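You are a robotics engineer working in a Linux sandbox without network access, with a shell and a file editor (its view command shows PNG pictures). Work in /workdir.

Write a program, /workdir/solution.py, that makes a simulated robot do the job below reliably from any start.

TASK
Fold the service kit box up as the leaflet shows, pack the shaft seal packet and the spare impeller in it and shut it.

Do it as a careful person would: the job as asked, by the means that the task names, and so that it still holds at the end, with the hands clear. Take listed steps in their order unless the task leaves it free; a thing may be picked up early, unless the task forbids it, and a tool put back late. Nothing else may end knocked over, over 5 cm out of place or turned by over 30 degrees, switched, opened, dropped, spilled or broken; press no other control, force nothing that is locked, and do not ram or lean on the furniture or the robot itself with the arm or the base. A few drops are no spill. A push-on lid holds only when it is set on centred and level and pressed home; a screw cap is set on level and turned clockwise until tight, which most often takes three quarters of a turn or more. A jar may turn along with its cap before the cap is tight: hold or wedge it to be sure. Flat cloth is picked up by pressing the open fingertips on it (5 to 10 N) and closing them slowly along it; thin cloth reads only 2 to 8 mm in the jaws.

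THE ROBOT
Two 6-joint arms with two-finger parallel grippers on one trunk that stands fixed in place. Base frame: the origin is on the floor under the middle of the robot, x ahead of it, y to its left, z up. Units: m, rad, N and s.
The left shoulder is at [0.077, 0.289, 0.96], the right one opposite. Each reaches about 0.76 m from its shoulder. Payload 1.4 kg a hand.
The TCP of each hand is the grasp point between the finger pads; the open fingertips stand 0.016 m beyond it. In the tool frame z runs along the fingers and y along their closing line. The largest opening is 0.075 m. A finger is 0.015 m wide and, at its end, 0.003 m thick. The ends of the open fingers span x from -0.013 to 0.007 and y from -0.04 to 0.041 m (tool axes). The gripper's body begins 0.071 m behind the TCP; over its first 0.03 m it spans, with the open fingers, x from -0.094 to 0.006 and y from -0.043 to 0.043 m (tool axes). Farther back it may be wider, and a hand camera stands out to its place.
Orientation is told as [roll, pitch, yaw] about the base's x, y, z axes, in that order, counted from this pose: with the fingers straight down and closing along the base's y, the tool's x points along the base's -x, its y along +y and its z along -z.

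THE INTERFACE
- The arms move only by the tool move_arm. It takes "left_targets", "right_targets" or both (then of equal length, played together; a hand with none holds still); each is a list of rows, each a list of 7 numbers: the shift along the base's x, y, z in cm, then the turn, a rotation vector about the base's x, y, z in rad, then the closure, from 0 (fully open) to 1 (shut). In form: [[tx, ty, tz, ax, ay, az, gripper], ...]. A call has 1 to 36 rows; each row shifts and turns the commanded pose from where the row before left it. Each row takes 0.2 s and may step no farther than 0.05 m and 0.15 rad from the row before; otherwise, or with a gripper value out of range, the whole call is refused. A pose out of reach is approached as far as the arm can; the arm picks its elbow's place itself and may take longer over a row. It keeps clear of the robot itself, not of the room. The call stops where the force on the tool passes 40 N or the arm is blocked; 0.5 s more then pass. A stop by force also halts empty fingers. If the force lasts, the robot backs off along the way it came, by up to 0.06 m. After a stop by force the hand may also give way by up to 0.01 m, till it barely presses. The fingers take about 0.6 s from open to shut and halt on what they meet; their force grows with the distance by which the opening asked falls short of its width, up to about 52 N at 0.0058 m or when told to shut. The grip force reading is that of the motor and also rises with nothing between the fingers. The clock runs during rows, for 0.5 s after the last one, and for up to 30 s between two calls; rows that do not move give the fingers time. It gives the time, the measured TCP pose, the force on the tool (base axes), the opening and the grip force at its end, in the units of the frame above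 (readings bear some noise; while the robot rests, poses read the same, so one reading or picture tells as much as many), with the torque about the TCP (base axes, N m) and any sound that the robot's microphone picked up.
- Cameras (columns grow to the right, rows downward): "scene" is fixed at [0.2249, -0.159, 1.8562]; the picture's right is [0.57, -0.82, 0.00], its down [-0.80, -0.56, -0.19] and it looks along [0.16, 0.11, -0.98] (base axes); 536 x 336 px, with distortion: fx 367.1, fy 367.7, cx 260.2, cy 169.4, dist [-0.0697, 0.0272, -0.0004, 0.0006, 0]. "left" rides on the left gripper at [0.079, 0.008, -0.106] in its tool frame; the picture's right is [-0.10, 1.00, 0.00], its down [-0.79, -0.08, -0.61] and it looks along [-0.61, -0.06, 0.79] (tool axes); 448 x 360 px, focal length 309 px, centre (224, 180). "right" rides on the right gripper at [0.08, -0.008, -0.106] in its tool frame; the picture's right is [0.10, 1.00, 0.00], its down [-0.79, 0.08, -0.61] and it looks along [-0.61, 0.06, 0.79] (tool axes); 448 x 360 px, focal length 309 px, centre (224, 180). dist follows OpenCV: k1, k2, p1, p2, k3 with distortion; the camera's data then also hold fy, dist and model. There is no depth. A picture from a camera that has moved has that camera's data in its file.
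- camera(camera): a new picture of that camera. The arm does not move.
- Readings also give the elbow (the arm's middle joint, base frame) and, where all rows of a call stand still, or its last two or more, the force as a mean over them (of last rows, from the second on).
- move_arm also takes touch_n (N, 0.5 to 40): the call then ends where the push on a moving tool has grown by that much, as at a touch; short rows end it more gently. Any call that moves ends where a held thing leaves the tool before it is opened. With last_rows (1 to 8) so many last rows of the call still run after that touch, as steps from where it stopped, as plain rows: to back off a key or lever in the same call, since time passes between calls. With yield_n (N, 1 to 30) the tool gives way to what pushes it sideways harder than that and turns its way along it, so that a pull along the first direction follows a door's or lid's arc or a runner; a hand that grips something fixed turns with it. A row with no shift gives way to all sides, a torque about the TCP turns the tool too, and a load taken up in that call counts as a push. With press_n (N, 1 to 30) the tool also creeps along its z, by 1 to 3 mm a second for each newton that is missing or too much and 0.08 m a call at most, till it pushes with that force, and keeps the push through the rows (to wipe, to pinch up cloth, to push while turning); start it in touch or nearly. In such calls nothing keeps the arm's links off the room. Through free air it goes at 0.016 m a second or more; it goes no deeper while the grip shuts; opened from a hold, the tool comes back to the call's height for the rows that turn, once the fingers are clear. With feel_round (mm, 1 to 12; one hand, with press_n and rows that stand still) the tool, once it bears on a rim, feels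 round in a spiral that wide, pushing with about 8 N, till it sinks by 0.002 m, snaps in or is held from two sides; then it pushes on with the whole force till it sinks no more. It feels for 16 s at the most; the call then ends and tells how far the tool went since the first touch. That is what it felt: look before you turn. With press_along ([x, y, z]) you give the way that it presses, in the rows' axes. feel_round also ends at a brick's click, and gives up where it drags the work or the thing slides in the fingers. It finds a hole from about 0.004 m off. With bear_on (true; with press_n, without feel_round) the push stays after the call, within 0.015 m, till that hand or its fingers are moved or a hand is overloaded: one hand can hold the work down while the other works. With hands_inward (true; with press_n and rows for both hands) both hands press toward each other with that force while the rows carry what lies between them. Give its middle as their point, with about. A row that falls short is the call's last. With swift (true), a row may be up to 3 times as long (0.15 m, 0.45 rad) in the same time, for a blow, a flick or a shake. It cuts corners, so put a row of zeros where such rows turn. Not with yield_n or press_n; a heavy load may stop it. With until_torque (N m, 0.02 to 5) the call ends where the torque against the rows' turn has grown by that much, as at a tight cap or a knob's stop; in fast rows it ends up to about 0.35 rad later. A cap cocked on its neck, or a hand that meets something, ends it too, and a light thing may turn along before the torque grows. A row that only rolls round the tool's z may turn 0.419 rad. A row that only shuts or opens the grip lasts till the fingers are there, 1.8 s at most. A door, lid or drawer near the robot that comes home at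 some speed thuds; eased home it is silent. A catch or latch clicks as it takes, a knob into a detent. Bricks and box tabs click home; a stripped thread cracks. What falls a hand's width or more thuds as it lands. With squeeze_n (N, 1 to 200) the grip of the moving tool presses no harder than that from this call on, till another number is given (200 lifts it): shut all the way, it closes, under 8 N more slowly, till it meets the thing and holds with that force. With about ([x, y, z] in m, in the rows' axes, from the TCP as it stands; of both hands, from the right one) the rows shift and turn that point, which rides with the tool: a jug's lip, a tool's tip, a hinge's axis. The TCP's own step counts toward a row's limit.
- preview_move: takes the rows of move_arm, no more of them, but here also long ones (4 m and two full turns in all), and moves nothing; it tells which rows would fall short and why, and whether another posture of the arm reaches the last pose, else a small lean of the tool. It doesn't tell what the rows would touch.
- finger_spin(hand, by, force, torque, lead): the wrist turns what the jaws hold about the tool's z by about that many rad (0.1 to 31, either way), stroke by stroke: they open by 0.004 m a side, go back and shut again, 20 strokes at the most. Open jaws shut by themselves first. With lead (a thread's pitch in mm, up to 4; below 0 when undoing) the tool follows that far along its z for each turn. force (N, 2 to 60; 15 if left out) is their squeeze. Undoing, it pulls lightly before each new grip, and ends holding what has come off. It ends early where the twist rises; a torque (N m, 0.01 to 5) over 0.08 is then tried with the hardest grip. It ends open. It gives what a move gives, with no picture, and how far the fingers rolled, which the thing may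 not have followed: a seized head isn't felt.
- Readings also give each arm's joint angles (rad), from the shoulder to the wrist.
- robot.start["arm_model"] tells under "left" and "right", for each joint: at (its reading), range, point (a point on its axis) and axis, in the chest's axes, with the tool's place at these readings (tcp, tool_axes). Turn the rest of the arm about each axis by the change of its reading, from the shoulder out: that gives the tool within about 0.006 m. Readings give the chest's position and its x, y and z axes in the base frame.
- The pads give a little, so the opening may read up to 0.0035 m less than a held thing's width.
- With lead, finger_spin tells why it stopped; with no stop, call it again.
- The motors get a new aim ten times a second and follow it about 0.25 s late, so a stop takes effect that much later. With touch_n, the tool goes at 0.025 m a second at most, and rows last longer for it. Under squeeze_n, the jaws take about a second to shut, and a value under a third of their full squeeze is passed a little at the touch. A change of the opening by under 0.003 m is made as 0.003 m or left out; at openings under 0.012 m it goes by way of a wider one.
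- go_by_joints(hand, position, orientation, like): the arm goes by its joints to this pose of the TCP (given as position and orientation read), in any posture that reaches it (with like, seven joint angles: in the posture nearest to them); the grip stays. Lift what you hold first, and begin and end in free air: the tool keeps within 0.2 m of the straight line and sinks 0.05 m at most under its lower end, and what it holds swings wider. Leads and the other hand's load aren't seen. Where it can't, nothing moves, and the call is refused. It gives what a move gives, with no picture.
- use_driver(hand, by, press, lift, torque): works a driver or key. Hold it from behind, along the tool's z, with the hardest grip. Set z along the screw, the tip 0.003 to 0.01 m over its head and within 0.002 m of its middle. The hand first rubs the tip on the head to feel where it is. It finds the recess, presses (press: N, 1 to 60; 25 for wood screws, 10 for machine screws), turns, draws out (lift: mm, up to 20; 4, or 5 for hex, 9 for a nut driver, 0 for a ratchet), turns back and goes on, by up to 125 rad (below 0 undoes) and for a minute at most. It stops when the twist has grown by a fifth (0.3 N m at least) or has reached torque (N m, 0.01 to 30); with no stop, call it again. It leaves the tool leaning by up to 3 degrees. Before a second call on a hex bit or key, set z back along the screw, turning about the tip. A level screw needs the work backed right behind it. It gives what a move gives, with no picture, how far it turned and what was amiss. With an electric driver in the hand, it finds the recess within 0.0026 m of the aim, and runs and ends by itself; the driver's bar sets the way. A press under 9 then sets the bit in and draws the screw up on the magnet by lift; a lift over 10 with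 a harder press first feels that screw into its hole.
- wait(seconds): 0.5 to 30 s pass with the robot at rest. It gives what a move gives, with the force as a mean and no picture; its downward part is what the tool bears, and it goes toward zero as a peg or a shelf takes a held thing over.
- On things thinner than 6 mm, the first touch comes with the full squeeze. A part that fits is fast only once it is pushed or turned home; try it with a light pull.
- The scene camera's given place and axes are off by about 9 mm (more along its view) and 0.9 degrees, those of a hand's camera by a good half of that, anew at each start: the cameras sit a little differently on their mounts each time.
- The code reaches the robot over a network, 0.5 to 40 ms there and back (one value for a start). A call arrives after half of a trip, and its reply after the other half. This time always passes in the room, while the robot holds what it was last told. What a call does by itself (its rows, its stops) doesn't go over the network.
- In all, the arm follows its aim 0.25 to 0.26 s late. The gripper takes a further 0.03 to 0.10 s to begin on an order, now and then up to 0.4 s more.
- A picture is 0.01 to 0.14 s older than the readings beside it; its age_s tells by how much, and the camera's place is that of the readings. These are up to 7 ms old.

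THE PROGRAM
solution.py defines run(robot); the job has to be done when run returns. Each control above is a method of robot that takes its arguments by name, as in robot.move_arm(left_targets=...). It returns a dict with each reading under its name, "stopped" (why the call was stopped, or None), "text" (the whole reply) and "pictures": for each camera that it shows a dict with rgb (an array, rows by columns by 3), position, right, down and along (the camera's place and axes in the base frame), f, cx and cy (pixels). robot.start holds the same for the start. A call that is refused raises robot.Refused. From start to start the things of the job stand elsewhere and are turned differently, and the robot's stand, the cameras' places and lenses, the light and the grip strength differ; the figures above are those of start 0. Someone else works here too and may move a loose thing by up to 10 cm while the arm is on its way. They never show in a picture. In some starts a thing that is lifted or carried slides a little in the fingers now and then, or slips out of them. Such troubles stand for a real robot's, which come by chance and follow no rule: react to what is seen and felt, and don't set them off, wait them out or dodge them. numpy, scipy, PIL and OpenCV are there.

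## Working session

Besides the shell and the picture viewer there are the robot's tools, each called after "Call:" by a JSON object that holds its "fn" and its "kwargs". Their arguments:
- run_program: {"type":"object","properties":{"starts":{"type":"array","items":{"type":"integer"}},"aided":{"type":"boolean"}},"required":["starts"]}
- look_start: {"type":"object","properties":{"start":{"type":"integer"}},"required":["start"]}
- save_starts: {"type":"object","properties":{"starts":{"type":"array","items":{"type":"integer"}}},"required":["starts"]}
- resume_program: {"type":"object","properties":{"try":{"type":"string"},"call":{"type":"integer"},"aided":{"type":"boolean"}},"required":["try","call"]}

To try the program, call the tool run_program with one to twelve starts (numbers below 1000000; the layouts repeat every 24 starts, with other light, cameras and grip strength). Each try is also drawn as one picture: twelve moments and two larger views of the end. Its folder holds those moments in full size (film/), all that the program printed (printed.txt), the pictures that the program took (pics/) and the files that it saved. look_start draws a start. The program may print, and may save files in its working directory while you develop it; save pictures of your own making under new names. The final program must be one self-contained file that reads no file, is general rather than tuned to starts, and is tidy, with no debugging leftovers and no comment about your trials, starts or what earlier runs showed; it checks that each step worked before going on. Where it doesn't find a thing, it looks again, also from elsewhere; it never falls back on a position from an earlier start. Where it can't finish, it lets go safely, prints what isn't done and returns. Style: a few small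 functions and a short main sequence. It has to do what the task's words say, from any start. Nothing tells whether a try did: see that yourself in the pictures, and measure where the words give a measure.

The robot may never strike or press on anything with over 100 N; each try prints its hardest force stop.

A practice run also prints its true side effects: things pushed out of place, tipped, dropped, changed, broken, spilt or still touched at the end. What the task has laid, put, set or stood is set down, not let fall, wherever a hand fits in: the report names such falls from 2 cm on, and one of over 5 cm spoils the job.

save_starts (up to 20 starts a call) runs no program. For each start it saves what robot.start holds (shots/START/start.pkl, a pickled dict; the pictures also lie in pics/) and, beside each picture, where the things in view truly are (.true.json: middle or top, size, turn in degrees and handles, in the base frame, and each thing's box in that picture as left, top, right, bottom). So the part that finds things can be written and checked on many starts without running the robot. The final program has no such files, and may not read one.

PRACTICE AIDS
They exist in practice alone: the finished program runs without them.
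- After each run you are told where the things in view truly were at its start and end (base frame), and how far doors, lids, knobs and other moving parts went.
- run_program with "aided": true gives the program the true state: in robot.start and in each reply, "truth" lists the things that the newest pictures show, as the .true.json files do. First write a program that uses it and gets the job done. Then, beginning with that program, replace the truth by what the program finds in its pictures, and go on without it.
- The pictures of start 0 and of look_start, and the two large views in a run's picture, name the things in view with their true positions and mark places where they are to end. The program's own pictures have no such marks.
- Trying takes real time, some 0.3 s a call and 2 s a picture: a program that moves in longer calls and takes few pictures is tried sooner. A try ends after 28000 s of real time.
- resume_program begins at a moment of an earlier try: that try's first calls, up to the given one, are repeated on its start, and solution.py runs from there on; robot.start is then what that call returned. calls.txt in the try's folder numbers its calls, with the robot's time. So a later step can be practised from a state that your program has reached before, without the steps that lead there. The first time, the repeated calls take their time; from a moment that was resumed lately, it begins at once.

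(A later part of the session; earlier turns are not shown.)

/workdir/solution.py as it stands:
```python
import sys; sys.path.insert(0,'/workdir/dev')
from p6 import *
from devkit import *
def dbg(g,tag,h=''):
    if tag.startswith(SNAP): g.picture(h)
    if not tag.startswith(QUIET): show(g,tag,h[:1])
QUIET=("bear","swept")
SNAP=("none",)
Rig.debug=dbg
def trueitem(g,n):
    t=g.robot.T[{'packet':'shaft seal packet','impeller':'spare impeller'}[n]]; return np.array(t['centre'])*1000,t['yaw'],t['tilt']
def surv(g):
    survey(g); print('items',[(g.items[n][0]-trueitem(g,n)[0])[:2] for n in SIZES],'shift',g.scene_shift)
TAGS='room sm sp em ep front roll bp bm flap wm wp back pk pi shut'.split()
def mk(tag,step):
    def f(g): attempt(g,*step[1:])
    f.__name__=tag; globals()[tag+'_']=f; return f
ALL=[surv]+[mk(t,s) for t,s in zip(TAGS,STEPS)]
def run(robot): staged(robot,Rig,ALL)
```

```bash
cd /workdir; for s in 0 3 4 6 7 15 20 22; do echo "#### $s"; awk '/== pi/{f=1} f' runs/114_start$s/log.txt | grep -v '^look\|^peer' | cut -c1-260 | head -22; done
```

```text
#### 0
589 == pi box[413  34 741] 12 t0 bk=40 s-=90 fr=90 s+=89 be-=88 be+=85 tp=86 fe-=90 fe+=90 in=93 w-=90 w+=99 fl=48 | est[412.2  40.1 740.9  13. ] s-=88 s+=92 fe-=90 fe+=90 be-=90 be+=90 fr=88 tp=88 in=90 bk=40 fl=39 w-=90 w+=99
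left 0.94 (0, 180, 0)
right 0.97 (0, 0, 0)
608 held r:1,-78,43 P0,-0,0 w0.0 g10 bk=90 be-=90 be+=90 ld=42
616 held r:0,-70,109 P0,0,-1 w39.9 g0 ld=65
631 held r:0,-65,69 P1,6,-1 w40.3 g2 bk=87 ld=87 w+=98 fl=44
631 tucked r:0,-65,69 P1,6,-1 w40.3 g2
632 shifted r:-1,-30,77 P-0,-0,-1 w55.6 g0 bk=89 ld=80 fl=41
634 pressed r:-1,-28,58 P0,-1,-11 w55.9 g0 bk=90 ld=88 fl=6
measure lid 0.0 0.98 0
639 SETBACK the lid has sprung open l:-46,308,188 P-0,0,0 w75.0 g0 bk=48 be-=88 be+=86 ld=51 fl=23
again [414.3  40.4 740. ] 12.784742934439587 0.75
left 0.94 (0, 180, 0)
right 0.97 (0, 0, 0)
659 held r:3,-84,43 P-0,4,-1 w0.0 g15 box[417  21 741] 12 t0 bk=63 be-=108 be+=107 ld=60 w-=86
667 held r:-0,-70,107 P0,-0,1 w39.9 g0 box[423 -20 741] 12 t0 bk=57 be-=88 be+=87 ld=53 fl=20
682 held r:-2,-49,64 P0,-0,2 w39.9 g0 bk=52
682 tucked r:-2,-49,64 P0,-0,2 w39.9 g0
683 shifted r:0,-31,82 P-1,-0,-1 w55.6 g0 bk=37 be+=85 ld=65 w+=93
685 pressed r:-6,-47,23 P-0,-0,-0 w55.9 g0 ld=52 w+=89
measure lid 20.0 0.6 21
690 SETBACK the lid has sprung open l:-42,317,188 P-0,0,1 w75.0 g0 ld=49
#### 3
515 == pi box[424  51 741] 11 t0 bk=39 be-=88 s-=90 be+=85 w-=95 s+=89 w+=98 fr=90 fe-=90 tp=87 fl=48 fe+=90 in=92 | est[419.5  44.5 741.6  10.5] s-=88 s+=92 fe-=90 fe+=90 be-=90 be+=88 fr=88 tp=88 in=90 bk=40 fl=44 w-=94 w+=98
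left 0.94 (0, 180, 0)
right 0.97 (0, 0, 0)
534 held r:3,-77,43 P0,-0,-0 w0.0 g0 bk=90 be-=90 ld=43 be+=90
542 held r:-1,-68,112 P0,-1,-1 w40.0 g0 ld=64 fl=50
557 held r:-0,-67,69 P1,8,-3 w40.6 g3 bk=87 ld=83 fl=62
557 tucked r:-0,-67,69 P1,8,-3 w40.6 g3
558 shifted r:21,-18,86 P-3,-2,-1 w56.4 g0 box[426  54 741] 12 t0 bk=90 ld=86 fl=32
560 pressed r:2,-25,56 P1,-1,-12 w56.7 g1 box[425  51 741] 12 t0 ld=88 fl=6
measure lid 20.0 0.92 20
565 SETBACK the lid has sprung open l:-61,303,189 P-0,0,-1 w74.7 g0 bk=49 be-=88 ld=52 be+=86 fl=24
again [422.3  47.9 740. ] 14.83078441714543 0.82
left 0.94 (0, 180, 0)
right 0.97 (0, 0, 0)
585 held r:4,-80,43 P0,1,-0 w0.0 g0 box[427  47 741] 12 t0 bk=64 be-=118 ld=60 be+=116
593 held r:-2,-69,109 P-0,-0,-0 w40.0 g0 box[436  -1 741] 12 t0 bk=54 be-=88 ld=56 be+=87 w+=96 fl=20
608 held r:-0,-47,65 P-0,-0,0 w40.0 g0 bk=52 ld=54
608 tucked r:-0,-47,65 P-0,-0,0 w40.0 g0
609 shifted r:20,-25,80 P-2,-0,-4 w55.8 g0 bk=20 ld=86 be+=84 w+=89
611 pressed r:-3,-46,21 P-0,-0,-2 w55.8 g0 bk=36 ld=51 w+=87
measure lid 25.0 0.58 25
616 SETBACK the lid has sprung open l:-59,308,188 P-0,-1,0 w75.0 g0
#### 4
685 == pi box[414  30 741] 14 t0 bk=39 be+=85 w+=99 s+=89 be-=88 w-=93 fl=46 s-=90 fr=90 fe+=90 tp=87 fe-=90 in=92 | est[411.1  32.7 741.3  14.6] s-=87 s+=90 fe-=90 fe+=90 be-=90 be+=86 fr=89 tp=88 in=90 bk=39 fl=38 w-=91 w+=100
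left 0.93 (0, 180, 0)
right 0.98 (0, 0, 0)
704 held r:0,-78,40 P0,1,-0 w0.0 g0 bk=90 be+=90 ld=45 be-=90
712 held r:0,-68,112 P1,0,-2 w40.0 g0 ld=65
727 held r:1,-64,68 P-0,6,-3 w40.3 g2 box[415  27 741] 14 t0 bk=87 ld=88 fl=38
727 tucked r:1,-64,68 P-0,6,-3 w40.3 g2
728 shifted r:1,-30,77 P0,0,-4 w56.3 g0 bk=88 ld=80 fl=39
730 pressed r:2,-29,57 P1,-1,-15 w56.3 g0 bk=90 ld=88 fl=6
measure lid 90.0 0.78 90
736 == shut box[416  26 741] 14 t0 bk=48 be+=86 w+=99 ld=51 s+=89 be-=88 w-=93 fl=22 s-=90 fr=90 fe+=90 tp=87 fe-=90 in=92 | est[412.1  28.6 741.5  13.9] s-=87 s+=91 fe-=90 fe+=90 be-=90 be+=86 fr=89 tp=89 in=90 bk=93 ld=90 fl=90 w-=90 w+=90
#### 6
568 == pi box[425  47 741] 10 t0 bk=38 be+=85 s+=89 be-=88 w+=97 s-=89 w-=93 fr=90 fe+=90 tp=84 fe-=90 in=95 fl=48 | est[418.1  43.3 743.4  10.3] s-=88 s+=90 fe-=90 fe+=90 be-=89 be+=87 fr=88 tp=89 in=90 bk=38 fl=47 w-=94 w+=96
left 0.94 (0, 180, 0)
right 0.97 (0, 0, 0)
587 held r:2,-78,41 P0,0,-0 w0.0 g0 bk=90 be+=90 ld=45 be-=90
595 held r:-2,-70,109 P1,-0,-0 w40.1 g0 ld=65
610 held r:-0,-67,71 P2,8,-4 w40.5 g3 bk=87 ld=82 fl=65
610 tucked r:-0,-67,71 P2,8,-4 w40.5 g3
611 shifted r:3,-29,79 P-1,-1,2 w56.2 g0 bk=90 ld=81 fl=51
613 pressed r:0,-29,57 P1,-1,-12 w56.3 g1 ld=88 fl=8
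measure lid 20.0 0.83 20
618 SETBACK the lid has sprung open l:-63,302,189 P0,0,-2 w75.0 g0 bk=49 be+=86 ld=51 be-=88 fl=25
again [419.7  46.8 740. ] 12.740728956901673 0.81
left 0.94 (0, 180, 0)
right 0.97 (0, 0, 0)
638 held r:3,-79,43 P0,1,-0 w0.0 g0 bk=64 be+=114 ld=60 be-=117 w-=92
646 held r:-1,-68,107 P0,-0,-0 w39.8 g0 box[434  -4 741] 12 t0 bk=55 be+=87 be-=88 w+=96 fl=19
661 held r:-1,-48,66 P0,1,-0 w39.8 g0 bk=52 ld=54
661 tucked r:-1,-48,66 P0,1,-0 w39.8 g0
662 shifted r:11,-29,84 P-1,1,-5 w55.8 g0 bk=31 be+=85 ld=73 w+=94
664 pressed r:-4,-47,23 P0,0,-4 w55.8 g0 bk=37 ld=51 w+=88
measure lid 20.0 0.46 20
669 SETBACK the lid has sprung open l:-57,303,188 P0,0,-2 w75.0 g0
#### 7
570 == pi box[422  42 741] 11 t0 fl=48 w-=95 w+=99 be-=87 bk=40 be+=86 s-=90 s+=89 fe-=90 fr=90 tp=81 fe+=90 in=98 | est[418.9  37.5 742.    9.9] s-=88 s+=93 fe-=90 fe+=90 be-=90 be+=90 fr=88 tp=87 in=90 bk=40 fl=51 w-=93 w+=102
left 0.94 (0, 180, 0)
right 0.97 (0, 0, 0)
589 held r:2,-77,43 P0,0,0 w0.0 g0 ld=44 be-=90 bk=90 be+=90
597 held r:0,-70,110 P0,-0,-0 w40.0 g0 ld=64
612 held r:-1,-63,80 P2,8,-8 w40.0 g1 fl=77 ld=78 bk=86
612 tucked r:-1,-63,80 P2,8,-8 w40.0 g1
613 shifted r:0,-30,76 P-1,-0,1 w56.4 g0 fl=49 ld=81 bk=90
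615 pressed r:-1,-29,56 P1,-1,-10 w56.5 g1 fl=11 ld=88
measure lid 0.0 0.94 0
620 SETBACK the lid has sprung open l:-69,309,188 P-0,0,1 w75.0 g0 fl=28 ld=51 be-=88 bk=49 be+=87
again [422.7  41.3 740. ] 11.919604659470536 0.75
left 0.94 (0, 180, 0)
right 0.97 (0, 0, 0)
640 held r:4,-84,41 P0,3,-0 w0.0 g45 box[426  32 741] 11 t0 ld=60 be-=117 bk=64 be+=114
648 held r:-4,-69,106 P0,-1,1 w39.6 g0 box[433 -17 741] 11 t0 fl=24 ld=57 be-=87 bk=50 be+=87
663 held r:-2,-48,63 P-0,-0,1 w39.6 g0 ld=53
663 tucked r:-2,-48,63 P-0,-0,1 w39.6 g0
664 shifted r:3,-30,79 P-0,0,-2 w55.9 g0 ld=73 w+=92 bk=29
666 pressed r:-2,-44,22 P0,-0,-3 w55.9 g0 ld=54 w+=86 bk=31
measure lid 20.0 0.51 20
671 SETBACK the lid has sprung open l:-65,312,189 P-0,-0,-1 w75.0 g0 ld=51
#### 15
660 == pi box[420  47 741] 10 t0 be-=88 s-=90 w-=100 bk=39 fe-=90 fr=90 fl=49 be+=86 w+=99 tp=85 s+=89 in=94 fe+=90 | est[416.6  41.7 742.3  10.1] s-=88 s+=91 fe-=90 fe+=90 be-=91 be+=89 fr=88 tp=87 in=90 bk=39 fl=48 w-=92 w+=100
left 0.94 (0, 180, 0)
right 0.97 (0, 0, 0)
679 held r:-2,-78,34 P-0,-1,1 w0.0 g42 be-=90 bk=90 ld=43 be+=90
687 held r:-4,-72,112 P1,4,-1 w40.7 g2 bk=83 ld=63 fl=53
702 held r:-2,-82,58 P0,13,-4 w40.7 g1 box[420  57 750] 11 t6 w-=98 bk=87 ld=89 fl=25 w+=97
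702 tucked r:-2,-82,58 P0,13,-4 w40.7 g1
703 shifted r:-3,-44,69 P-1,1,5 w57.2 g1 box[419  60 741] 10 t0 ld=87 fl=-9
705 pressed r:-2,-40,55 P0,0,-9 w57.2 g0 ld=91
measure lid 25.0 0.76 25
710 SETBACK the lid has sprung open l:-62,303,188 P0,0,-1 w74.9 g0 be-=88 bk=49 ld=54 fl=7 be+=86
again [416.4  55.  740. ] 10.16427101616428 0.71
left 0.94 (0, 180, 0)
right 0.97 (0, 0, 0)
730 held r:-2,-79,33 P-0,-1,1 w0.0 g0 be-=124 s-=92 w-=104 bk=64 ld=62 be+=124 w+=104 s+=92
738 held r:-2,-66,108 P-0,-2,1 w39.6 g0 box[420  57 741] 10 t0 be-=148 w-=139 bk=36 ld=117 fl=-5 be+=146 w+=141
753 held r:-1,-44,66 P-0,-1,-0 w40.0 g1 box[428  19 741] 8 t0 be-=162 w-=113 bk=42 ld=107 fl=-0 be+=161 w+=114
753 tucked r:-1,-44,66 P-0,-1,-0 w40.0 g1
754 shifted r:4,-17,82 P-2,-3,-0 w56.5 g1 be-=169 w-=112 bk=43 ld=114 fl=-52 be+=169 w+=113
756 pressed r:-0,-19,58 P0,-2,-11 w56.5 g2 be-=172 s-=89 w-=120 bk=42 ld=124 fl=-63 be+=172 w+=120 s+=89
measure lid 85.0 0.77 83
764 hold r:-39,-36,42 P-1,-2,-9 w0.0 g26 box[409  56 741] 3 t0 w-=112 bk=50 ld=117 fl=59 w+=111
#### 20
552 == pi box[414  30 741] 11 t0 be-=88 w-=96 s-=90 bk=36 ld=4 fe-=90 fl=52 w+=95 fr=90 be+=84 tp=85 s+=89 fe+=90 in=94 | est[416.4  31.5 744.7  11.3] s-=91 s+=92 fe-=90 fe+=90 be-=90 be+=89 fr=87 tp=88 in=90 bk=37 fl=55 w-=91 w+=94
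left 0.94 (0, 180, 0)
right 0.97 (0, 0, 0)
571 held r:5,-77,40 P0,-1,0 w0.0 g0 be-=90 bk=90 ld=44 be+=90
579 held r:1,-69,111 P0,-1,-0 w40.0 g0 ld=64
594 held r:0,-61,64 P0,4,-0 w40.3 g1 bk=87 ld=81 fl=100
594 tucked r:0,-61,64 P0,4,-0 w40.3 g1
595 shifted r:1,-25,79 P1,0,-7 w56.5 g0 fl=93
597 pressed r:2,-27,50 P1,-1,-12 w56.5 g0 bk=90 ld=93 fl=87 be+=92
measure lid 90.0 0.9 90
603 == shut box[415  28 741] 10 t0 be-=90 w-=95 s-=90 bk=88 ld=95 fe-=90 fl=85 w+=94 fr=90 be+=90 tp=85 s+=90 fe+=90 in=94 | est[415.9  30.  744.9  10.9] s-=92 s+=93 fe-=90 fe+=90 be-=90 be+=88 fr=91 tp=88 in=90 bk=89 ld=90 fl=90 w-=90 w+=90
#### 22
553 == pi box[415  47 741] 11 t0 bk=40 s+=89 s-=90 fr=90 be+=85 be-=88 tp=83 fe+=90 fe-=90 in=96 w+=91 w-=91 fl=50 | est[423.7  44.4 740.7  10.5] s-=90 s+=91 fe-=90 fe+=90 be-=91 be+=87 fr=89 tp=89 in=90 bk=39 fl=50 w-=91 w+=93
left 0.95 (0, 180, 0)
right 0.97 (0, 0, 0)
572 held r:3,-78,44 P0,1,-1 w0.0 g0 bk=90 be+=90 be-=90 ld=45
580 held r:-1,-69,111 P1,0,-1 w39.8 g0 ld=64 fl=53
595 held r:2,-62,60 P0,6,-3 w40.3 g2 bk=86 ld=81 fl=100
595 tucked r:2,-62,60 P0,6,-3 w40.3 g2
596 shifted r:3,-27,73 P0,0,-4 w55.9 g0 ld=83 fl=93
598 pressed r:3,-28,50 P0,-1,-12 w56.1 g1 bk=90 be+=93 ld=93 fl=88
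measure lid 90.0 0.94 90
604 == shut box[416  46 741] 11 t0 bk=88 s+=90 s-=90 fr=90 be+=90 be-=90 tp=84 fe+=90 fe-=90 ld=95 in=96 w+=90 w-=91 fl=85 | est[422.7  42.3 741.   10. ] s-=90 s+=91 fe-=90 fe+=90 be-=90 be+=86 fr=89 tp=89 in=90 bk=88 ld=90 fl=90 w-=90 w+=90
```

```bash
cd /workdir; cat dev/devkit.py; ls runs/114_start4 runs/114_start4/film | head -40
```

```text
import sys,os,pickle,glob,time,numpy as np,cv2
np.set_printoptions(precision=1,suppress=True,linewidth=220)
SHORT={'left side':'side-','right side':'side+','left front ear':'front ear-','right front ear':'front ear+','left back ear':'back ear-','right back ear':'back ear+',
 'front wall':'front','wall top':'top','inner wall':'inner','back wall':'back','lid':'lid','lid flap':'flap','left lid wing':'wing-','right lid wing':'wing+'}
AB={'side-':'s-','side+':'s+','front ear-':'fe-','front ear+':'fe+','back ear-':'be-','back ear+':'be+','front':'fr','top':'tp','inner':'in','back':'bk','lid':'ld','flap':'fl','wing-':'w-','wing+':'w+'}
class Spy:
    "wraps the robot: counts calls, keeps the truth"
    def __init__(s,robot):
        s.r=robot; s.start=robot.start; s.Refused=robot.Refused; s.T={}; s.n=0; s.pics=[]; s.take(robot.start)
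    def take(s,r):
        if 'clock' in r: s.clock=r['clock']
        if 'left_position' in r: s.last=r
        t=r.get('truth',[]); t=t if isinstance(t,list) else t['things']
        for x in t: n=x['name'].replace('service kit box ',''); s.T[SHORT.get(n,n)]=x
    def __getattr__(s,k):
        f=getattr(s.r,k)
        def g(**kw):
            r=f(**kw); s.n+=1; s.take(r)
            if k!='preview_move':
                odd=[l for l in r['text'].split('\n') if l and not l.startswith(('stops so far','left_','right_','clock','chest','left joints','right joints'))]
                if odd and k!='camera': print('   !',s.n,str(odd)[:300])
            if k=='camera': s.pics.append(dict(n=s.n,cam=kw['camera'],pic=r['pictures'][kw['camera']],r={a:b for a,b in s.last.items() if a.startswith(('left_','right_'))},T=dict(s.T)))
            return r
        return g
    def ang(s,n): return s.T[n]['now']
    def box(s): b=s.T['service kit box']; return np.array(b['centre'])*1000,b['yaw']
def show(rig,tag,hands='',est=False):
    s=rig.robot; o=[f'{s.n} {tag}']
    for h,a in rig.arms.items():
        if h[0] in hands: o.append(f"{h[0]}:"+'%.0f,%.0f,%.0f'%tuple(rig.at(h)[0])+' P%.0f,%.0f,%.0f'%tuple(rig.push(h))+f" w{a.opening:.1f} g{s.last[h+'_grasp_force']:.0f}")
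    if 'service kit box' in s.T:
        c,y=s.box(); b=np.r_[c,y,s.T['service kit box']['tilt']]; old=s.__dict__.setdefault('old',{})
        if est or np.abs(b-old.get('b',0)).max()>2.5: o.append(f"box{c.round().astype(int)} {y:.0f} t{b[4]:.0f}"); old['b']=b
        for n,t in s.T.items():
            if 'now' in t and (abs(t['now']-old.get(n,0))>1 or est and abs(t['now'])>1.5): o.append(f"{AB[n]}={t['now']:.0f}"); old[n]=t['now']
    if est: o.append(f"| est{rig.belief.x[:4]} "+' '.join(f"{AB[n]}={rig.belief.angle(n):.0f}" for n in AB if abs(rig.belief.angle(n))>0.9))
    print(*o)
def key(r): return f"{r['clock']:.1f}_"+'_'.join(f'{v:.3f}' for v in list(r['left_position'])+list(r['right_position']))
def staged(robot,Rig,stages):
    "runs the stages; after each one a checkpoint is saved, which a resumed run picks up"
    sys.stdout=open('log.txt','w',buffering=1)
    spy=Spy(robot); first=0; rig=None
    if robot.start['clock']>0:
        best=None
        for f in glob.glob('/workdir/dev/ck/*.key'):
            v=np.loadtxt(f); d=abs(v[0]-spy.clock)*0.003+np.abs(v[1:]-np.r_[spy.last['left_position'],spy.last['right_position']]).sum()
            if best is None or d<best[0]: best=(d,f)
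        print('resume',best); rig,name,spy.T,spy.n=pickle.load(open(best[1][:-4]+'.pkl','rb')); rig.robot=spy; spy.take(robot.start); rig.note(robot.start)
        for h,a in rig.arms.items(): a.cal=rig.belief.x[rig.belief.CAL[h]]
        first=[f.__name__ for f in stages].index(name)+1
    else: rig=Rig(spy)
    try:
        for f in stages[first:]:
            f(rig); spy.take(spy.wait(seconds=0.5)); show(rig,'== '+f.__name__,est=True)
            rig.robot=None; p=f"/workdir/dev/ck/{os.path.basename(os.getcwd())}_{f.__name__}"
            pickle.dump((rig,f.__name__,spy.T,spy.n),open(p+'.pkl','wb')); rig.robot=spy
            np.savetxt(p+'.key',np.r_[spy.clock,spy.last['left_position'],spy.last['right_position']])
    except Exception:
        import traceback; print(traceback.format_exc()[-1500:]); show(rig,'failed','lr',True)
    pickle.dump(spy.pics,open('pics.pkl','wb'))
runs/114_start4:
calls.txt
film
film.png
log.txt
pics
pics.pkl
printed.txt
solution.py

runs/114_start4/film:
00_0s.png
01_72s.png
02_208s.png
03_395s.png
04_610s.png
05_861s.png
06_1078s.png
07_1374s.png
08_1521s.png
09_1555s.png
10_1587s.png
11_1736s.png
```

```bash
cd /workdir; for s in 0 3 4 9 14 20; do echo "#### $s"; awk '/== bm/{f=1;next} /== flap/{f=0} f' runs/114_start$s/log.txt | grep -v '^look\|^peer' | cut -c1-200 | head -22; done; grep -n "def team_up" -A22 dev/p3.py
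```

```text
#### 0
left [ 1.2  0.7 21.9] (0, 180, 6, -28) hold [-40.  165.    6.5] [ 4.2  4.2 -8.1] [-5.7 -5.7 -5.9]
370 hold r:-42,164,4 P1,1,-16 w75.0 g0
373 at edge l:2,312,1 P-0,-5,-7 w75.0 g0
375 lifted l:12,262,31 P1,-1,-0 w75.0 g0 box[413  54 742] 24 t0 bk=-0 fl=10
376 at edge l:2,313,1 P-0,-5,-7 w75.0 g0
378 lifted l:5,275,29 P1,-3,-3 w75.0 g0 fl=76
379 released l:2,327,2 P-1,0,-3 w75.0 g0 fl=40
391 held l:-1,270,30 P-0,-4,0 w26.5 g1 fl=86
measure flap 55.0 0.88 50
#### 3
left [ 1.2  0.7 21.9] (0, 180, 6, -28) hold [-40.  165.    6.5] [ 4.2  4.2 -8.1] [-5.7 -5.7 -5.9]
339 hold r:-44,166,2 P1,1,-13 w75.0 g0
342 at edge l:1,314,1 P-0,-6,-6 w75.0 g0
344 lifted l:7,299,30 P-0,-8,-3 w75.0 g0 box[413  60 742] 25 t0 fl=39
345 released l:-0,328,3 P-0,0,-2 w75.0 g0 fl=18
357 held l:-1,269,32 P-1,-4,-2 w25.1 g2 fl=89
measure flap 60.0 0.9 51
#### 4
left [ 1.2  0.7 21.9] (0, 180, 6, -28) hold [-40.  165.    6.5] [ 4.2  4.2 -8.1] [-5.7 -5.7 -5.9]
311 hold r:-45,165,3 P1,1,-15 w74.8 g0
314 at edge l:1,313,1 P-0,-6,-7 w75.1 g1
316 lifted l:18,259,31 P-0,-0,-1 w75.1 g0
317 at edge l:2,313,1 P-0,-5,-7 w75.1 g0
319 lifted l:20,260,28 P-0,-1,-1 w75.1 g0
320 at edge l:1,313,2 P-0,-6,-7 w75.1 g0
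322 lifted l:16,262,32 P-0,-1,-2 w75.1 g0 box[406  43 742] 25 t0
323 at edge l:2,312,1 P-0,-5,-6 w75.1 g0
325 lifted l:19,259,31 P-0,-1,-1 w75.1 g0 fl=2
326 at edge l:2,311,1 P-0,-5,-7 w75.1 g0
328 lifted l:21,257,29 P-0,-1,-1 w75.1 g0 box[404  40 742] 23 t0 fl=6
329 at edge l:1,309,1 P-1,-5,-8 w75.1 g0
331 lifted l:3,276,32 P1,-4,-2 w75.1 g0 fl=72
332 released l:0,329,3 P-0,0,-2 w75.1 g0 fl=38
344 held l:-2,270,31 P0,-3,2 w26.1 g1 fl=83
measure flap 55.0 0.44 53
#### 9
left [ 1.2  0.7 21.9] (0, 180, 6, -28) hold [-40.  165.    6.5] [ 4.2  4.2 -8.1] [-5.7 -5.7 -5.9]
335 hold r:-44,162,4 P1,1,-16 w75.0 g0
338 at edge l:-0,313,1 P-0,-6,-7 w75.0 g2
340 lifted l:4,300,29 P-1,-9,-4 w75.0 g2 box[395  42 742] 25 t0 fl=39
341 released l:-1,329,2 P-0,0,-1 w74.5 g0 fl=18
353 held l:-1,269,32 P-1,-5,-2 w26.3 g1 fl=89
measure flap 55.0 0.89 51
#### 14
left [ 1.2  0.7 21.9] (0, 180, 6, -28) hold [-40.  165.    6.5] [ 4.2  4.2 -8.1] [-5.7 -5.7 -5.9]
309 hold r:-47,166,3 P1,0,-14 w74.9 g0
312 at edge l:1,314,-0 P-0,-5,-5 w74.9 g0
314 lifted l:15,263,32 P-0,-1,-4 w74.9 g0 box[403  63 742] 26 t0 fl=11
315 at edge l:1,312,-0 P-0,-5,-5 w74.9 g1
317 lifted l:3,275,30 P1,-4,-4 w74.9 g0 fl=79
318 released l:-1,328,1 P-0,0,0 w74.9 g0 fl=43
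330 held l:-1,270,30 P-0,-4,0 w25.9 g2 fl=90
measure flap 55.0 0.86 51
#### 20
left [ 1.2  0.7 21.9] (0, 180, 6, -28) hold [-40.  165.    6.5] [ 4.2  4.2 -8.1] [-5.7 -5.7 -5.9]
354 hold r:-44,165,2 P1,0,-15 w74.5 g0
357 at edge l:2,313,-1 P-1,-6,-7 w74.9 g0
359 lifted l:5,300,29 P-0,-9,-4 w74.9 g0 box[494 -43 742] 21 t0 fl=40
360 released l:1,327,1 P0,0,-1 w74.9 g0 fl=18
372 held l:1,267,33 P-1,-4,-1 w26.3 g2 fl=93
measure flap 55.0 0.84 53
342:def team_up(rig, choices, route, cost, holds):
343-    """Hold the box with one hand and bring the other over the start of the best route. Returns hand and choice."""
344-    def above(station):
345-        return station._replace(place=station.place * [1, 1, 0] + max(80, station.place[2] + 40) * Z, opening=OPEN, force=0 * Z)
346-
347-    routes = [[above(r[0]), *r, above(r[-2])] for r in (route(*choice) for choice in choices)]
348-    tips = np.array([[s.place + s.axes @ (TIP - s.point) for s in r] for r in routes])
349-    axes = np.array([[s.axes for s in r] for r in routes])
350-    score, name, i, j, parts = share_out(rig, tips, axes, np.array([s.force for s in routes[0]]),
351-                                         np.array([s.opening for s in routes[0]]), rig.vary(cost), holds)
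352-    print(name, np.array(parts), choices[i], "hold", holds.tips[j], holds.axes[j, :, 2] * 10, holds.axes[j, :, 0] * 10)
353-    take_hold(rig, other(name), holds, j)
354-    rig.belief.loosen(2, 1.5)
355-    approach(rig, name, tips[i, 0], axes[i, 0])
356-    rig.vantage = tips[i, -1], axes[i, -1]
357-    return name, choices[i]
358-
359-
360-def measure(rig, name, panel):
361-    """Read a crease's angle in this hand's picture. Returns the share of the box's outline that agrees."""
362-    picture = rig.picture(name)
363-    rig.belief.loosen(3, 1)
364-    rig.belief.expect(panel, rig.overview(name, picture).find_angle(rig.belief, panel), 6)
```

```bash
cd /workdir; for s in 8 9 14; do echo "#### $s"; awk '/== wm/{f=1;next} /== wp/{f=0} f' runs/114_start$s/log.txt | grep -v '^look\|^peer' | cut -c1-200 | head -24; done; echo; head -60 runs/114_start18/log.txt | cut -c1-180
```

```text
#### 8
left [ 1.2  0.7 27.3] (0, 180, 0, -28) hold [-10. 215.   3.] [ 3.7  0.  -9.3] [ -0. -10.  -0.]
   ! 425 ['right hand out of reach, approached as far as the arm can: row 19 (row 19: the arm would meet the other arm; short by 0.02 m and 0.052 rad)']
   ! 427 ['right hand out of reach, approached as far as the arm can: row 4 (row 4: the arm would meet the other arm; short by 0.023 m and 0.017 rad)']
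427 SETBACK a move fell short l:17,378,190 P0,-0,-2 w74.9 g0
again [512.6  15.3 740. ] 36.17453938334433 0.94
measure wing+ 0.0 0.86 -1
left [ 1.   0.7 22.4] (0, 180, -18, -28) hold [-10.  197.    4.1] [ 3.2  1.9 -9.3] [-0.3  9.8  1.9]
436 hold r:-16,200,-2 P1,-0,-12 w0.0 g45
439 at edge l:124,214,2 P-5,-0,-5 w74.9 g0
   ! 440 ['left hand out of reach, approached as far as the arm can: row 2 (row 2: the arm would meet the other arm; short by 0.007 m and 0.017 rad)']
440 SETBACK a move fell short l:124,214,2 P0,-0,-1 w74.9 g0
   ! 441 ['left hand out of reach, approached as far as the arm can: row 2 (row 2: the arm would meet the other arm; short by 0.024 m and 0.017 rad)']
441 SETBACK a move fell short l:87,214,7 P0,-0,-1 w74.9 g0
   ! 442 ['left hand out of reach, approached as far as the arm can: row 2 (row 2: the arm would meet the other arm; short by 0.02 m and 0.017 rad)']
442 SETBACK a move fell short l:87,214,8 P0,-0,-1 w74.9 g0
   ! 443 ['left hand out of reach, approached as far as the arm can: row 2 (row 2: the arm would meet the other arm; short by 0.022 m and 0.017 rad)']
443 SETBACK a move fell short l:87,214,9 P0,-0,-1 w74.9 g0 w+=2
Traceback (most recent call last):
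  File "/workdir/dev/devkit.py", line 54, in staged
    f(rig); spy.take(spy.wait(seconds=0.5)); show(rig,'== '+f.__name__,est=True)
    ~^^^^^
  File "solution.py", line 16, in f
    def f(g): attempt(g,*step[1:])
              ~~~~~~~^^^^^^^^^^^^^
#### 9
left [ 1.2  0.8 24.1] (0, 180, 6, -28) hold [-30. 215.   3.] [ 1.7  0.  -9.8] [ -0. -10.  -0.]
408 hold r:-34,219,2 P1,-1,-20 w0.0 g0
411 at edge l:125,215,0 P-5,-0,-3 w75.0 g0
413 lifted l:117,215,23 P-10,-1,3 w75.0 g1 w+=31
414 released l:138,216,2 P0,0,-1 w75.0 g0 w+=12
429 held l:55,215,25 P-2,-1,-2 w27.4 g1 w+=142
432 held l:49,216,13 P-1,-0,-3 w27.4 g0 w+=165
measure wing+ 90.0 0.8 90
   ! 436 ['right hand out of reach, approached as far as the arm can: row 9 (row 9: the arm would meet the other arm; short by 0.008 m and 0.0 rad)']
436 SETBACK a move fell short l:64,374,192 P1,-1,-4 w75.0 g0 w+=96
   ! 437 ['right hand out of reach, approached as far as the arm can: row 2 (row 2: the arm would meet the other arm; short by 0.022 m and 0.017 rad)']
437 SETBACK a move fell short l:64,374,192 P1,-1,-4 w75.0 g0
   ! 438 ['right hand out of reach, approached as far as the arm can: row 2 (row 2: the arm would meet the other arm; short by 0.023 m and 0.017 rad)']
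438 SETBACK a move fell short l:64,374,192 P1,-1,-4 w75.0 g0
   ! 439 ['right hand out of reach, approached as far as the arm can: row 2 (row 2: the arm would meet the other arm; short by 0.022 m and 0.017 rad)']
439 SETBACK a move fell short l:64,374,192 P1,-1,-3 w75.0 g0
   ! 440 ['right hand out of reach, approached as far as the arm can: row 2 (row 2: the arm would meet the other arm; short by 0.028 m and 0.017 rad)']
440 SETBACK a move fell short l:64,374,192 P1,-1,-3 w75.0 g0
Traceback (most recent call last):
  File "/workdir/dev/devkit.py", line 54, in staged
    f(rig); spy.take(spy.wait(seconds=0.5)); show(rig,'== '+f.__name__,est=True)
    ~^^^^^
  File "solution.py", line 16, in f
    def f(g): attempt(g,*step[1:])
#### 14
left [ 1.2  0.2 24. ] (0, 180, 6, -28) hold [-30. 215.   3.] [ 1.7  0.  -9.8] [ -0. -10.  -0.]
389 hold r:-36,215,-1 P1,-0,-18 w0.0 g0
392 at edge l:125,213,-0 P-5,-0,-3 w74.9 g0
394 lifted l:116,213,25 P-10,-1,2 w74.9 g0 w+=33
395 released l:139,214,2 P0,0,-1 w74.9 g0 w+=14
410 held l:56,215,25 P-3,-1,-2 w27.4 g1 w+=140
413 held l:49,214,10 P-1,-0,-2 w27.4 g0 w+=170
measure wing+ 90.0 0.88 89
   ! 417 ['right hand out of reach, approached as far as the arm can: row 9 (row 9: the arm would meet the other arm; short by 0.017 m and 0.0 rad)']
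417 SETBACK a move fell short l:53,374,190 P0,0,-3 w74.9 g0 w+=97
   ! 418 ['right hand out of reach, approached as far as the arm can: row 2 (row 2: the arm would meet the other arm; short by 0.027 m and 0.017 rad)']
418 SETBACK a move fell short l:53,374,190 P0,0,-3 w74.9 g0
   ! 419 ['right hand out of reach, approached as far as the arm can: row 2 (row 2: the arm would meet the other arm; short by 0.026 m and 0.017 rad)']
419 SETBACK a move fell short l:53,374,190 P0,0,-3 w74.9 g0
   ! 420 ['right hand out of reach, approached as far as the arm can: row 2 (row 2: the arm would meet the other arm; short by 0.026 m and 0.017 rad)']
420 SETBACK a move fell short l:53,374,190 P0,0,-3 w74.9 g0
   ! 421 ['right hand out of reach, approached as far as the arm can: row 2 (row 2: the arm would meet the other arm; short by 0.026 m and 0.017 rad)']
421 SETBACK a move fell short l:53,374,190 P0,0,-3 w74.9 g0
Traceback (most recent call last):
  File "/workdir/dev/devkit.py", line 54, in staged
    f(rig); spy.take(spy.wait(seconds=0.5)); show(rig,'== '+f.__name__,est=True)
    ~^^^^^
  File "solution.py", line 16, in f
    def f(g): attempt(g,*step[1:])

calibrate left 87 [ -6.9   0.  110. ] [0.93, 0.93, 0.9, 0.92, 0.77] True
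calibrate right 40 [ -66.9 -120.   110. ] [0.9, 0.83, 0.74, 0.94, 0.89] True
see packet scene [548.9 179.8] 8 0.99
see impeller scene [ 565.9 -150.4] 0 0.96
items [array([3.9, 5.8]), array([-1.1, -6.4])] shift [-22.1  -1.4  -0. ]
31 == surv box[305 233 741] 27 t0 | est[303.  235.5 737.9  28.5] 
see packet scene [548.9 179.8] 8 0.99
carry packet right -5.23 [ 196.1 -168.8    4.2] [ 6.6 -2.5 -7.1] [  39.9 -563.1    4.2] [-6.1  3.5 -7.1]
draw packet left 0.39 [-146.  -150.9    0. ]
see packet left [536.9 182.8] 12 0.9
36 drawn l:36,-310,18 P-0,0,-4 w74.9 g0
see packet scene [488.3 -22.8] 8 0.96
again [301.7 239.3 740. ] 26.524206926470196 0.97
see packet scene [488.2 -22.9] 8 0.97
carry packet right 0.84 [  41.7 -316.4    2.1] [ 3.2 -1.2 -9.4] [  36.1 -560.9    2.1] [-8.1  4.7 -3.4]
see packet right [487.9 -18.4] 8 0.88
carry packet right 0.84 [  43.6 -312.3    2.1] [ 3.2 -1.2 -9.4] [  36.1 -560.9    2.1] [-8.1  4.7 -3.4]
43 down r:39,-313,0 P1,0,-3 w74.9 g0
44 gripped r:44,-313,0 P0,0,-1 w49.1 g16
45 carried r:37,-561,27 P1,-0,-2 w48.4 g17
47 set r:38,-561,14 P2,-1,-8 w48.4 g16
48 carried r:34,-560,115 P0,-0,-0 w48.4 g17
50 set r:37,-561,14 P2,-1,-8 w48.4 g16
51 carried r:35,-560,113 P-0,0,1 w48.4 g16
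53 set r:37,-562,14 P2,-1,-7 w48.4 g17
57 set r:43,-312,14 P3,-0,-9 w48.4 g16
58 SETBACK the packet could not be set down l:41,84,192 P-0,0,0 w74.9 g0
   ! 59 ['heard: thud']
again [301.6 239.4 740. ] 26.524206926470196 0.97
see packet scene [486.4 -22.7] 8 0.97
carry packet right 0.84 [  40.2 -315.3    2.1] [ 3.2 -1.2 -9.4] [  36.1 -560.9    2.1] [-8.1  4.7 -3.4]
see packet right [486.7 -18.8] 8 0.89
carry packet right 0.84 [  42.4 -312.     2.1] [ 3.2 -1.2 -9.4] [  36.1 -560.9    2.1] [-8.1  4.7 -3.4]
65 down r:39,-312,0 P1,-0,-3 w74.5 g0
66 gripped r:41,-313,0 P1,-0,-1 w49.1 g16
67 carried r:37,-560,27 P1,-1,-2 w49.1 g16
69 set r:38,-562,14 P2,-1,-9 w49.1 g16
70 carried r:35,-560,112 P-0,0,2 w49.1 g16
72 set r:36,-561,14 P2,-1,-9 w49.1 g16
73 carried r:35,-559,111 P0,-0,0 w49.1 g16
75 set r:36,-560,14 P2,-1,-9 w49.1 g16
79 set r:38,-313,-0 P1,0,-4 w49.1 g17
80 SETBACK the packet could not be set down l:40,84,192 P0,0,0 w74.9 g0
again [301.6 239.4 740. ] 26.524206926470196 0.97
see packet scene [485.4 -24.8] 8 0.97
carry packet right 0.84 [  38.4 -316.7    2.1] [ 3.2 -1.2 -9.4] [  36.1 -560.9    2.1] [-8.1  4.7 -3.4]
see packet right [485.5 -21.7] 8 0.88
carry packet right 0.84 [  39.9 -314.1    2.1] [ 3.2 -1.2 -9.4] [  36.1 -560.9    2.1] [-8.1  4.7 -3.4]
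86 down r:37,-315,-0 P1,0,-3 w74.9 g0
87 gripped r:40,-315,0 P1,0,-1 w49.1 g16
88 carried r:37,-562,25 P1,-0,-1 w49.1 g16
90 set r:35,-562,14 P3,-1,-9 w49.1 g16
91 carried r:35,-562,115 P-0,0,1 w49.1 g16
93 set r:35,-562,14 P2,-1,-8 w49.1 g16
94 carried r:36,-562,116 P1,-0,-1 w49.1 g16
96 set r:36,-562,14 P3,-1,-9 w49.1 g16
100 set r:35,-315,-0 P1,-0,-5 w49.1 g16
101 SETBACK the packet could not be set down l:39,84,192 P0,0,0 w74.9 g0
again [301.6 239.4 740. ] 26.524206926470196 0.97
see packet scene [483.8 -28.4] 4 0.96
```

```bash
cd /workdir; ls runs/114_start18/film runs/114_start18/pics | head -60; sed -n 40,62p runs/114_start18/calls.txt | cut -c1-200
```

```text
runs/114_start18/film:
00_0s.png
01_19s.png
02_45s.png
03_64s.png
04_71s.png
05_97s.png
06_117s.png
07_138s.png
08_162s.png
09_206s.png
10_224s.png
11_267s.png

runs/114_start18/pics:
000_left.json
000_left.png
000_right.json
000_right.png
000_scene.json
000_scene.png
003_scene.json
003_scene.png
005_left.json
005_left.png
008_left.json
008_left.png
010_left.json
010_left.png
013_left.json
013_left.png
016_left.json
016_left.png
020_right.json
020_right.png
023_right.json
023_right.png
025_right.json
025_right.png
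028_right.json
028_right.png
030_right.json
030_right.png
034_right.json
034_right.png
036_scene.json
036_scene.png
037_scene.json
037_scene.png
039_scene.json
039_scene.png
042_left.json
042_left.png
048_scene.json
048_scene.png
049_scene.json
049_scene.png
050_scene.json
050_scene.png
052_right.json
40 71.3 s camera
41 75.1 s move_arm
42 75.2 s camera
43 78.1 s move_arm
44 81.3 s move_arm
45 84.0 s move_arm
46 85.0 s move_arm
47 86.9 s move_arm
48 89.9 s move_arm
49 92.2 s move_arm
50 94.2 s move_arm
51 96.9 s move_arm
52 99.2 s move_arm
53 101.2 s move_arm
54 103.9 s move_arm
55 106.1 s move_arm
56 107.6 s move_arm
57 109.5 s move_arm
58 112.3 s move_arm
59 113.8 s move_arm
60 117.2 s move_arm
61 117.2 s camera
62 117.6 s camera
```

View /workdir/runs/114_start18/film.png

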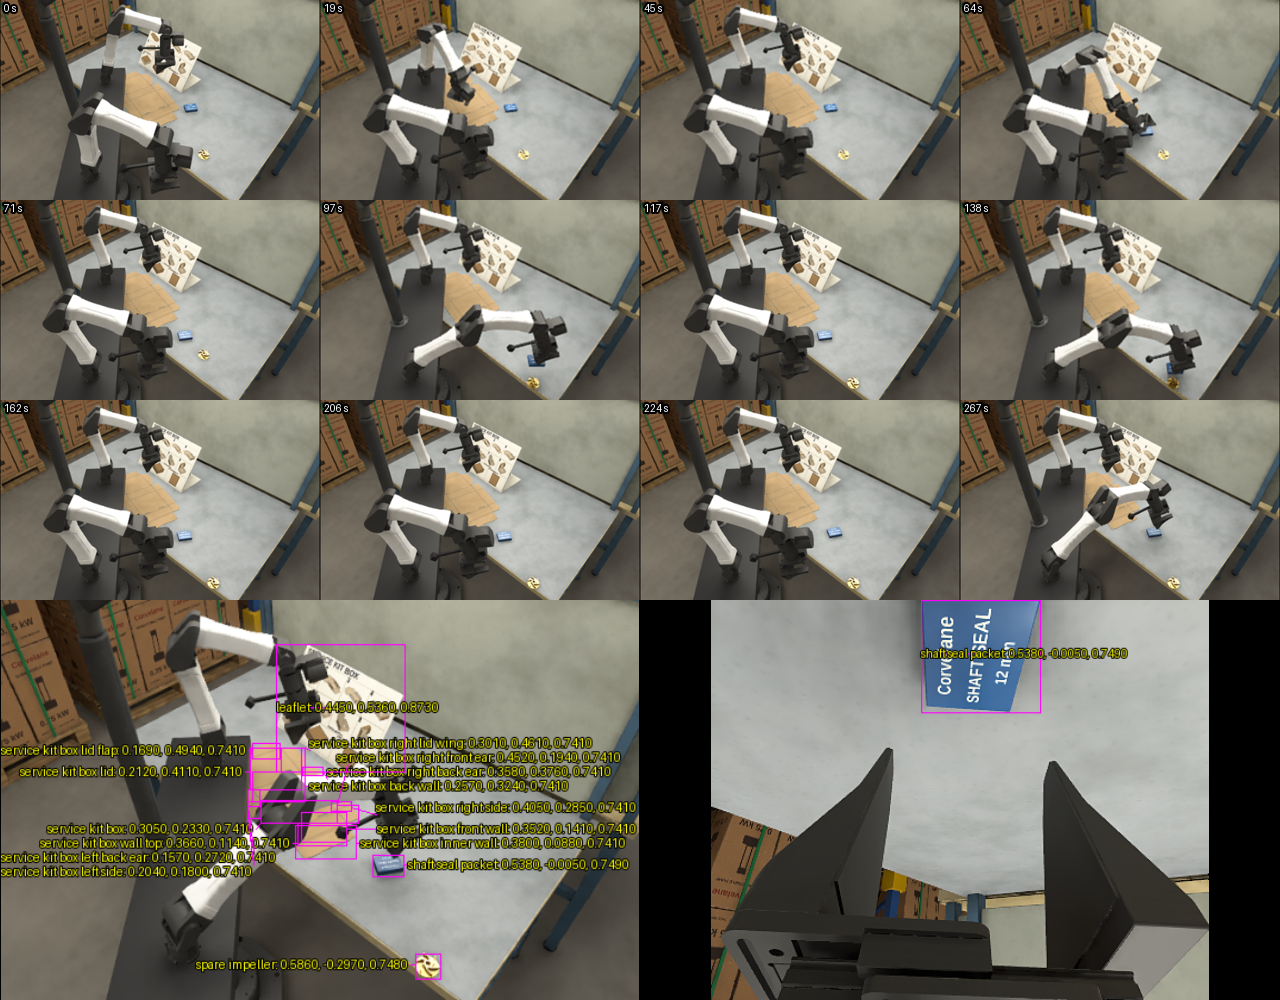

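```bash
cd /workdir; grep -n "^class Arm" -A92 dev/p1.py; grep -n "^BALLS" -B2 -A22 dev/p1.py; cat dev/dry.py
```

```text
251:class Arm:
252-    """One arm: its readings, its calibration, and the rows that bring a point of the hand to a goal."""
253-
254-    # joint offsets, sag of four joints, camera shift and camera turn
255-    SPREAD = np.r_[[1.3 * DEG] * 3, [2 * DEG] * 3, [0.5 * DEG] * 4, [5.0] * 3, [0.5 * DEG] * 3]
256-    USUAL = np.r_[[0] * 6, vec(0.5, 0.2, 1.0, 1.0) * DEG, [0] * 6]
257-
258-    def __init__(self, name, start, calibration):
259-        self.name, self.cal = name, calibration
260-        self.shoulder = 1000 * np.array(start["chest position"]) + vec(60, 300 if name == "left" else -300, 0)
261-        self.read(start)
262-        tcp, R = chain(self.shoulder, self.joints)[:2]
263-        view = View(start["pictures"][name])
264-        self.mount = (view.position - tcp) @ R, R.T @ view.axes
265-        self.point, self.width = TIP, self.opening
266-        self.fingers = None
267-        self.rest()
268-
269-    def read(self, reply):
270-        R = Rotation.from_euler("xyz", reply[self.name + "_orientation"]).as_matrix() @ upright(180)
271-        self.joints = solve(self.shoulder, 1000 * np.array(reply[self.name + "_position"]), R)[0]
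272-        self.opening = 1000 * reply[self.name + "_gripper_width"]
273-
274-    def rest(self):
275-        """Take the measured posture as the commanded one."""
276-        self.aim, self.sent = self.joints, self.joints
277-        self.sliding, self.force = np.zeros(6), np.zeros(3)
278-
279-    def slack(self, joints):
280-        return self.cal[:6] + np.r_[0, self.cal[6:10], 0] * gravity_load(self.shoulder, joints)
281-
282-    def pose(self, joints=None):
283-        """Where the chosen point of the hand truly is, and the tool axes."""
284-        joints = self.joints if joints is None else joints
285-        tcp, R = chain(self.shoulder, joints + self.slack(joints))[:2]
286-        return tcp + R @ self.point, R
287-
288-    def camera(self):
289-        """Place and axes of the hand camera, and how both change with the calibration."""
290-        tcp, R, axes, points = chain(self.shoulder, self.joints + self.slack(self.joints))
291-        position = tcp + R @ (self.mount[0] + self.cal[10:13])
292-        twists = np.c_[np.cross(axes, position - points), axes]
293-        sag = (twists * gravity_load(self.shoulder, self.joints)[:, None])[1:5]
294-        change = np.r_[twists, sag, np.kron(np.eye(2), R.T)]
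295-        return position, R @ expm(self.cal[13:16]) @ self.mount[1], change.T
296-
297-    def push(self):
298-        """The force that the hand exerts, from how far the joints are held back."""
299-        tcp, R, axes, points = chain(self.shoulder, self.joints)
300-        lever = np.cross(axes, tcp + R @ self.point - points) / (STIFFNESS * FRICTION)[:, None]
301-        lag = (self.sent - self.joints - DROOP) / FRICTION - 0.7 * self.sliding
302-        return np.linalg.lstsq(lever, lag, rcond=None)[0]
303-
304-    def balls(self):
305-        """The balls that cover the arm, as it stands and as it is commanded."""
306-        return balls_of(self.shoulder, np.array([self.joints, self.sent]), self.opening)
307-
308-    def give(self, direction):
309-        """How far the hand is held back for each newton that it exerts in a direction."""
310-        tcp, R, axes, points = chain(self.shoulder, self.aim)
311-        lever = np.cross(axes, tcp + R @ self.point - points)
312-        return np.linalg.norm(lever.T @ (lever @ direction / STIFFNESS))
313-
314-    def row(self, p, R, force, width):
315-        """Rows toward a true pose, led by what friction and the wanted force will hold the joints back."""
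316-        joints, margin = solve(self.shoulder, p - R @ self.point, R)
317-        if margin < -0.25:
318-            raise Stuck(f"a pose is out of the {self.name} arm's reach")
319-        _, _, axes, points = chain(self.shoulder, joints)
320-        aim = joints - self.slack(joints)
321-        self.sliding = np.clip(self.sliding + (aim - self.aim) / 0.004, -1, 1)
322-        lead = np.cross(axes, p - points) @ force / STIFFNESS + FRICTION * self.sliding + DROOP
323-        sent = np.clip(aim + lead, JOINT_LOW + 0.01, JOINT_HIGH - 0.01)
324-        (p0, R0), (p1, R1) = chain(self.shoulder, self.sent)[:2], chain(self.shoulder, sent)[:2]
325-        self.aim, self.sent, self.force, self.width = aim, sent, force, width
326-        step = np.r_[(p1 - p0) / 10, logm(R1 @ R0.T)]
327-        count = int(max(np.linalg.norm(step[:3]) / 4.9, np.linalg.norm(step[3:]) / 0.148)) + 1
328-        return [[*map(float, step / count), float(np.clip(1 - width / OPEN, 0, 1))]] * count
329-
330-
331-def finger_hull(side, opening):
332-    """Corners of one finger in the tool frame."""
333-    corners = [(6, 0, 16), (-6, 0, 16), (6, 3, 16), (-6, 3, 16), (7, 0, -65), (7, 32, -42), (7, 32, -65),
334-               (-70, 0, -42), (-70, 32, -42)]
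335-    return np.array(corners, float) * [1, side, 1] + side * opening / 2 * Y
336-
337-
338-def hand_hulls(arm):
339-    """Convex pieces that cover the hand and the forearm, in the base frame."""
340-    tcp, R, _, points = chain(arm.shoulder, arm.joints + arm.slack(arm.joints))
341-    cube = np.array([[x, y, z] for x in (-1, 1) for y in (-1, 1) for z in (-1, 1)], float)
342-    hulls = [tcp + finger_hull(side, arm.opening) @ R.T for side in (1, -1)]
343-    hulls.append(tcp + (vec(-44, 0, -115) + cube * [52, 58, 55]) @ R.T)
222-
223-# balls that cover an open hand, from its TCP: fingers, body, camera; the last five radii are for wrist and arm
224:BALLS = np.array([[0, 38, 6], [0, -38, 6], [-31, 35, -51], [-31, -35, -51], [-52, 0, -82], [-40, 0, -142],
225-                  [88, 0, -122], [25, 0, -118]], float)
226-RADII = vec(10, 10, 37, 37, 55, 38, 22, 18, 44, 54, 48, 98, 48)
227-
228-
229-def other(name):
230-    return HANDS[name == "left"]
231-
232-
233-def balls_of(shoulder, joints, opening):
234-    tcp, R, axes, points = chain(shoulder, joints)
235-    hand = tcp[..., None, :] + (opening / OPEN * Y + X + Z) * BALLS @ R.swapaxes(-1, -2)
236-    root, elbow, knuckle, wrist = (points[..., k, :] for k in range(1, 5))
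237-    arm = [0.16 * knuckle + 0.84 * wrist - 70 * axes[..., 4, :], knuckle, 0.43 * elbow + 0.57 * knuckle,
238-           elbow + 0.31 * np.cross(knuckle - elbow, axes[..., 2, :]), (root + elbow) / 2]
239-    return np.concatenate([hand, np.stack(arm, -2)], -2)
240-
241-
242-def gravity_load(shoulder, joints):
243-    """The weight's torque on each joint, scaled to about one."""
244-    tcp, R, axes, points = chain(shoulder, joints)
245-    masses = ((1.0, points[1:3].mean(0), 2), (1.0, points[2:4].mean(0), 3), (0.85, points[4], 4),
246-              (0.7, tcp + R @ vec(-40, 0, -110), 6))
"dry run: python3 dev/dry.py CHECKPOINT stage... ; arms follow their aims exactly"
import sys; sys.path.insert(0,'/workdir/dev'); sys.path.insert(0,'/workdir')
import solution as S, pickle, collections, time
from solution import *
import p3,p4,p5,p6
class Fake:
    n=0; clock=0; T={}; last=collections.defaultdict(lambda:9.0)
def play(g,**o):
    g.secs+=0.5+0.2*max(map(len,g.rows.values()))
    for h,r in g.rows.items():
        r=np.array(r)
        if len(r):
            a,b=np.linalg.norm(r[:,:3],axis=1).max(),np.linalg.norm(r[:,3:6],axis=1).max()
            if a>5 or b>0.15: print('  ROW TOO LONG',h,a,b)
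        arm=g.arms[h]; arm.joints=arm.aim; arm.opening=arm.width if arm.width>0 else 52 if sys._getframe(1).f_globals['__name__']=='p4' else 2.3
    gap=(cdist(*(balls_of(a.shoulder,a.sent,a.opening) for a in g.arms.values()))-RADII-RADII[:,None]).min()
    if gap<15: print('  GAP',round(gap))
    g.rows={h:[] for h in HANDS}; g.clicks+=sys._getframe(1).f_code.co_name=='click_tabs'
class OV:
    def find_angle(s,b,p): return b.angle(p)
    def find_box(s,o,y,*a): return o,np.mean(y),1
    def find_item(s,i,o,*a,**k): return o,0,1
Rig.play=play; Rig.picture=lambda g,c:None; Rig.look=lambda g,h,p=None:(g.use_box_frame(),1)[1]; Rig.debug=lambda g,t,*a:t.startswith('SETB') and print(t); Rig.overview=lambda *a:OV()
g=pickle.load(open('/workdir/dev/ck/'+sys.argv[1]+'.pkl','rb'))[0]; g.robot=Fake(); g.secs=0; g.clicks=0
for h,a in g.arms.items(): a.cal=g.belief.x[g.belief.CAL[h]]
p4.see_item=p6.see_item=lambda *a:True
pr=print; p4.draw_in=lambda g,i:g.items.update({i:(vec(520,-260,740),0)})
import builtins; builtins.print=lambda *a,**k: None if a and str(a[0]).startswith(('look','measure','inside','again')) else pr(*a,**k)
for n in sys.argv[2:]:
    t=time.time(); getattr(S,n+'_')(g); print('==',n,round(time.time()-t,1),round(g.secs)); g.secs=0
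```

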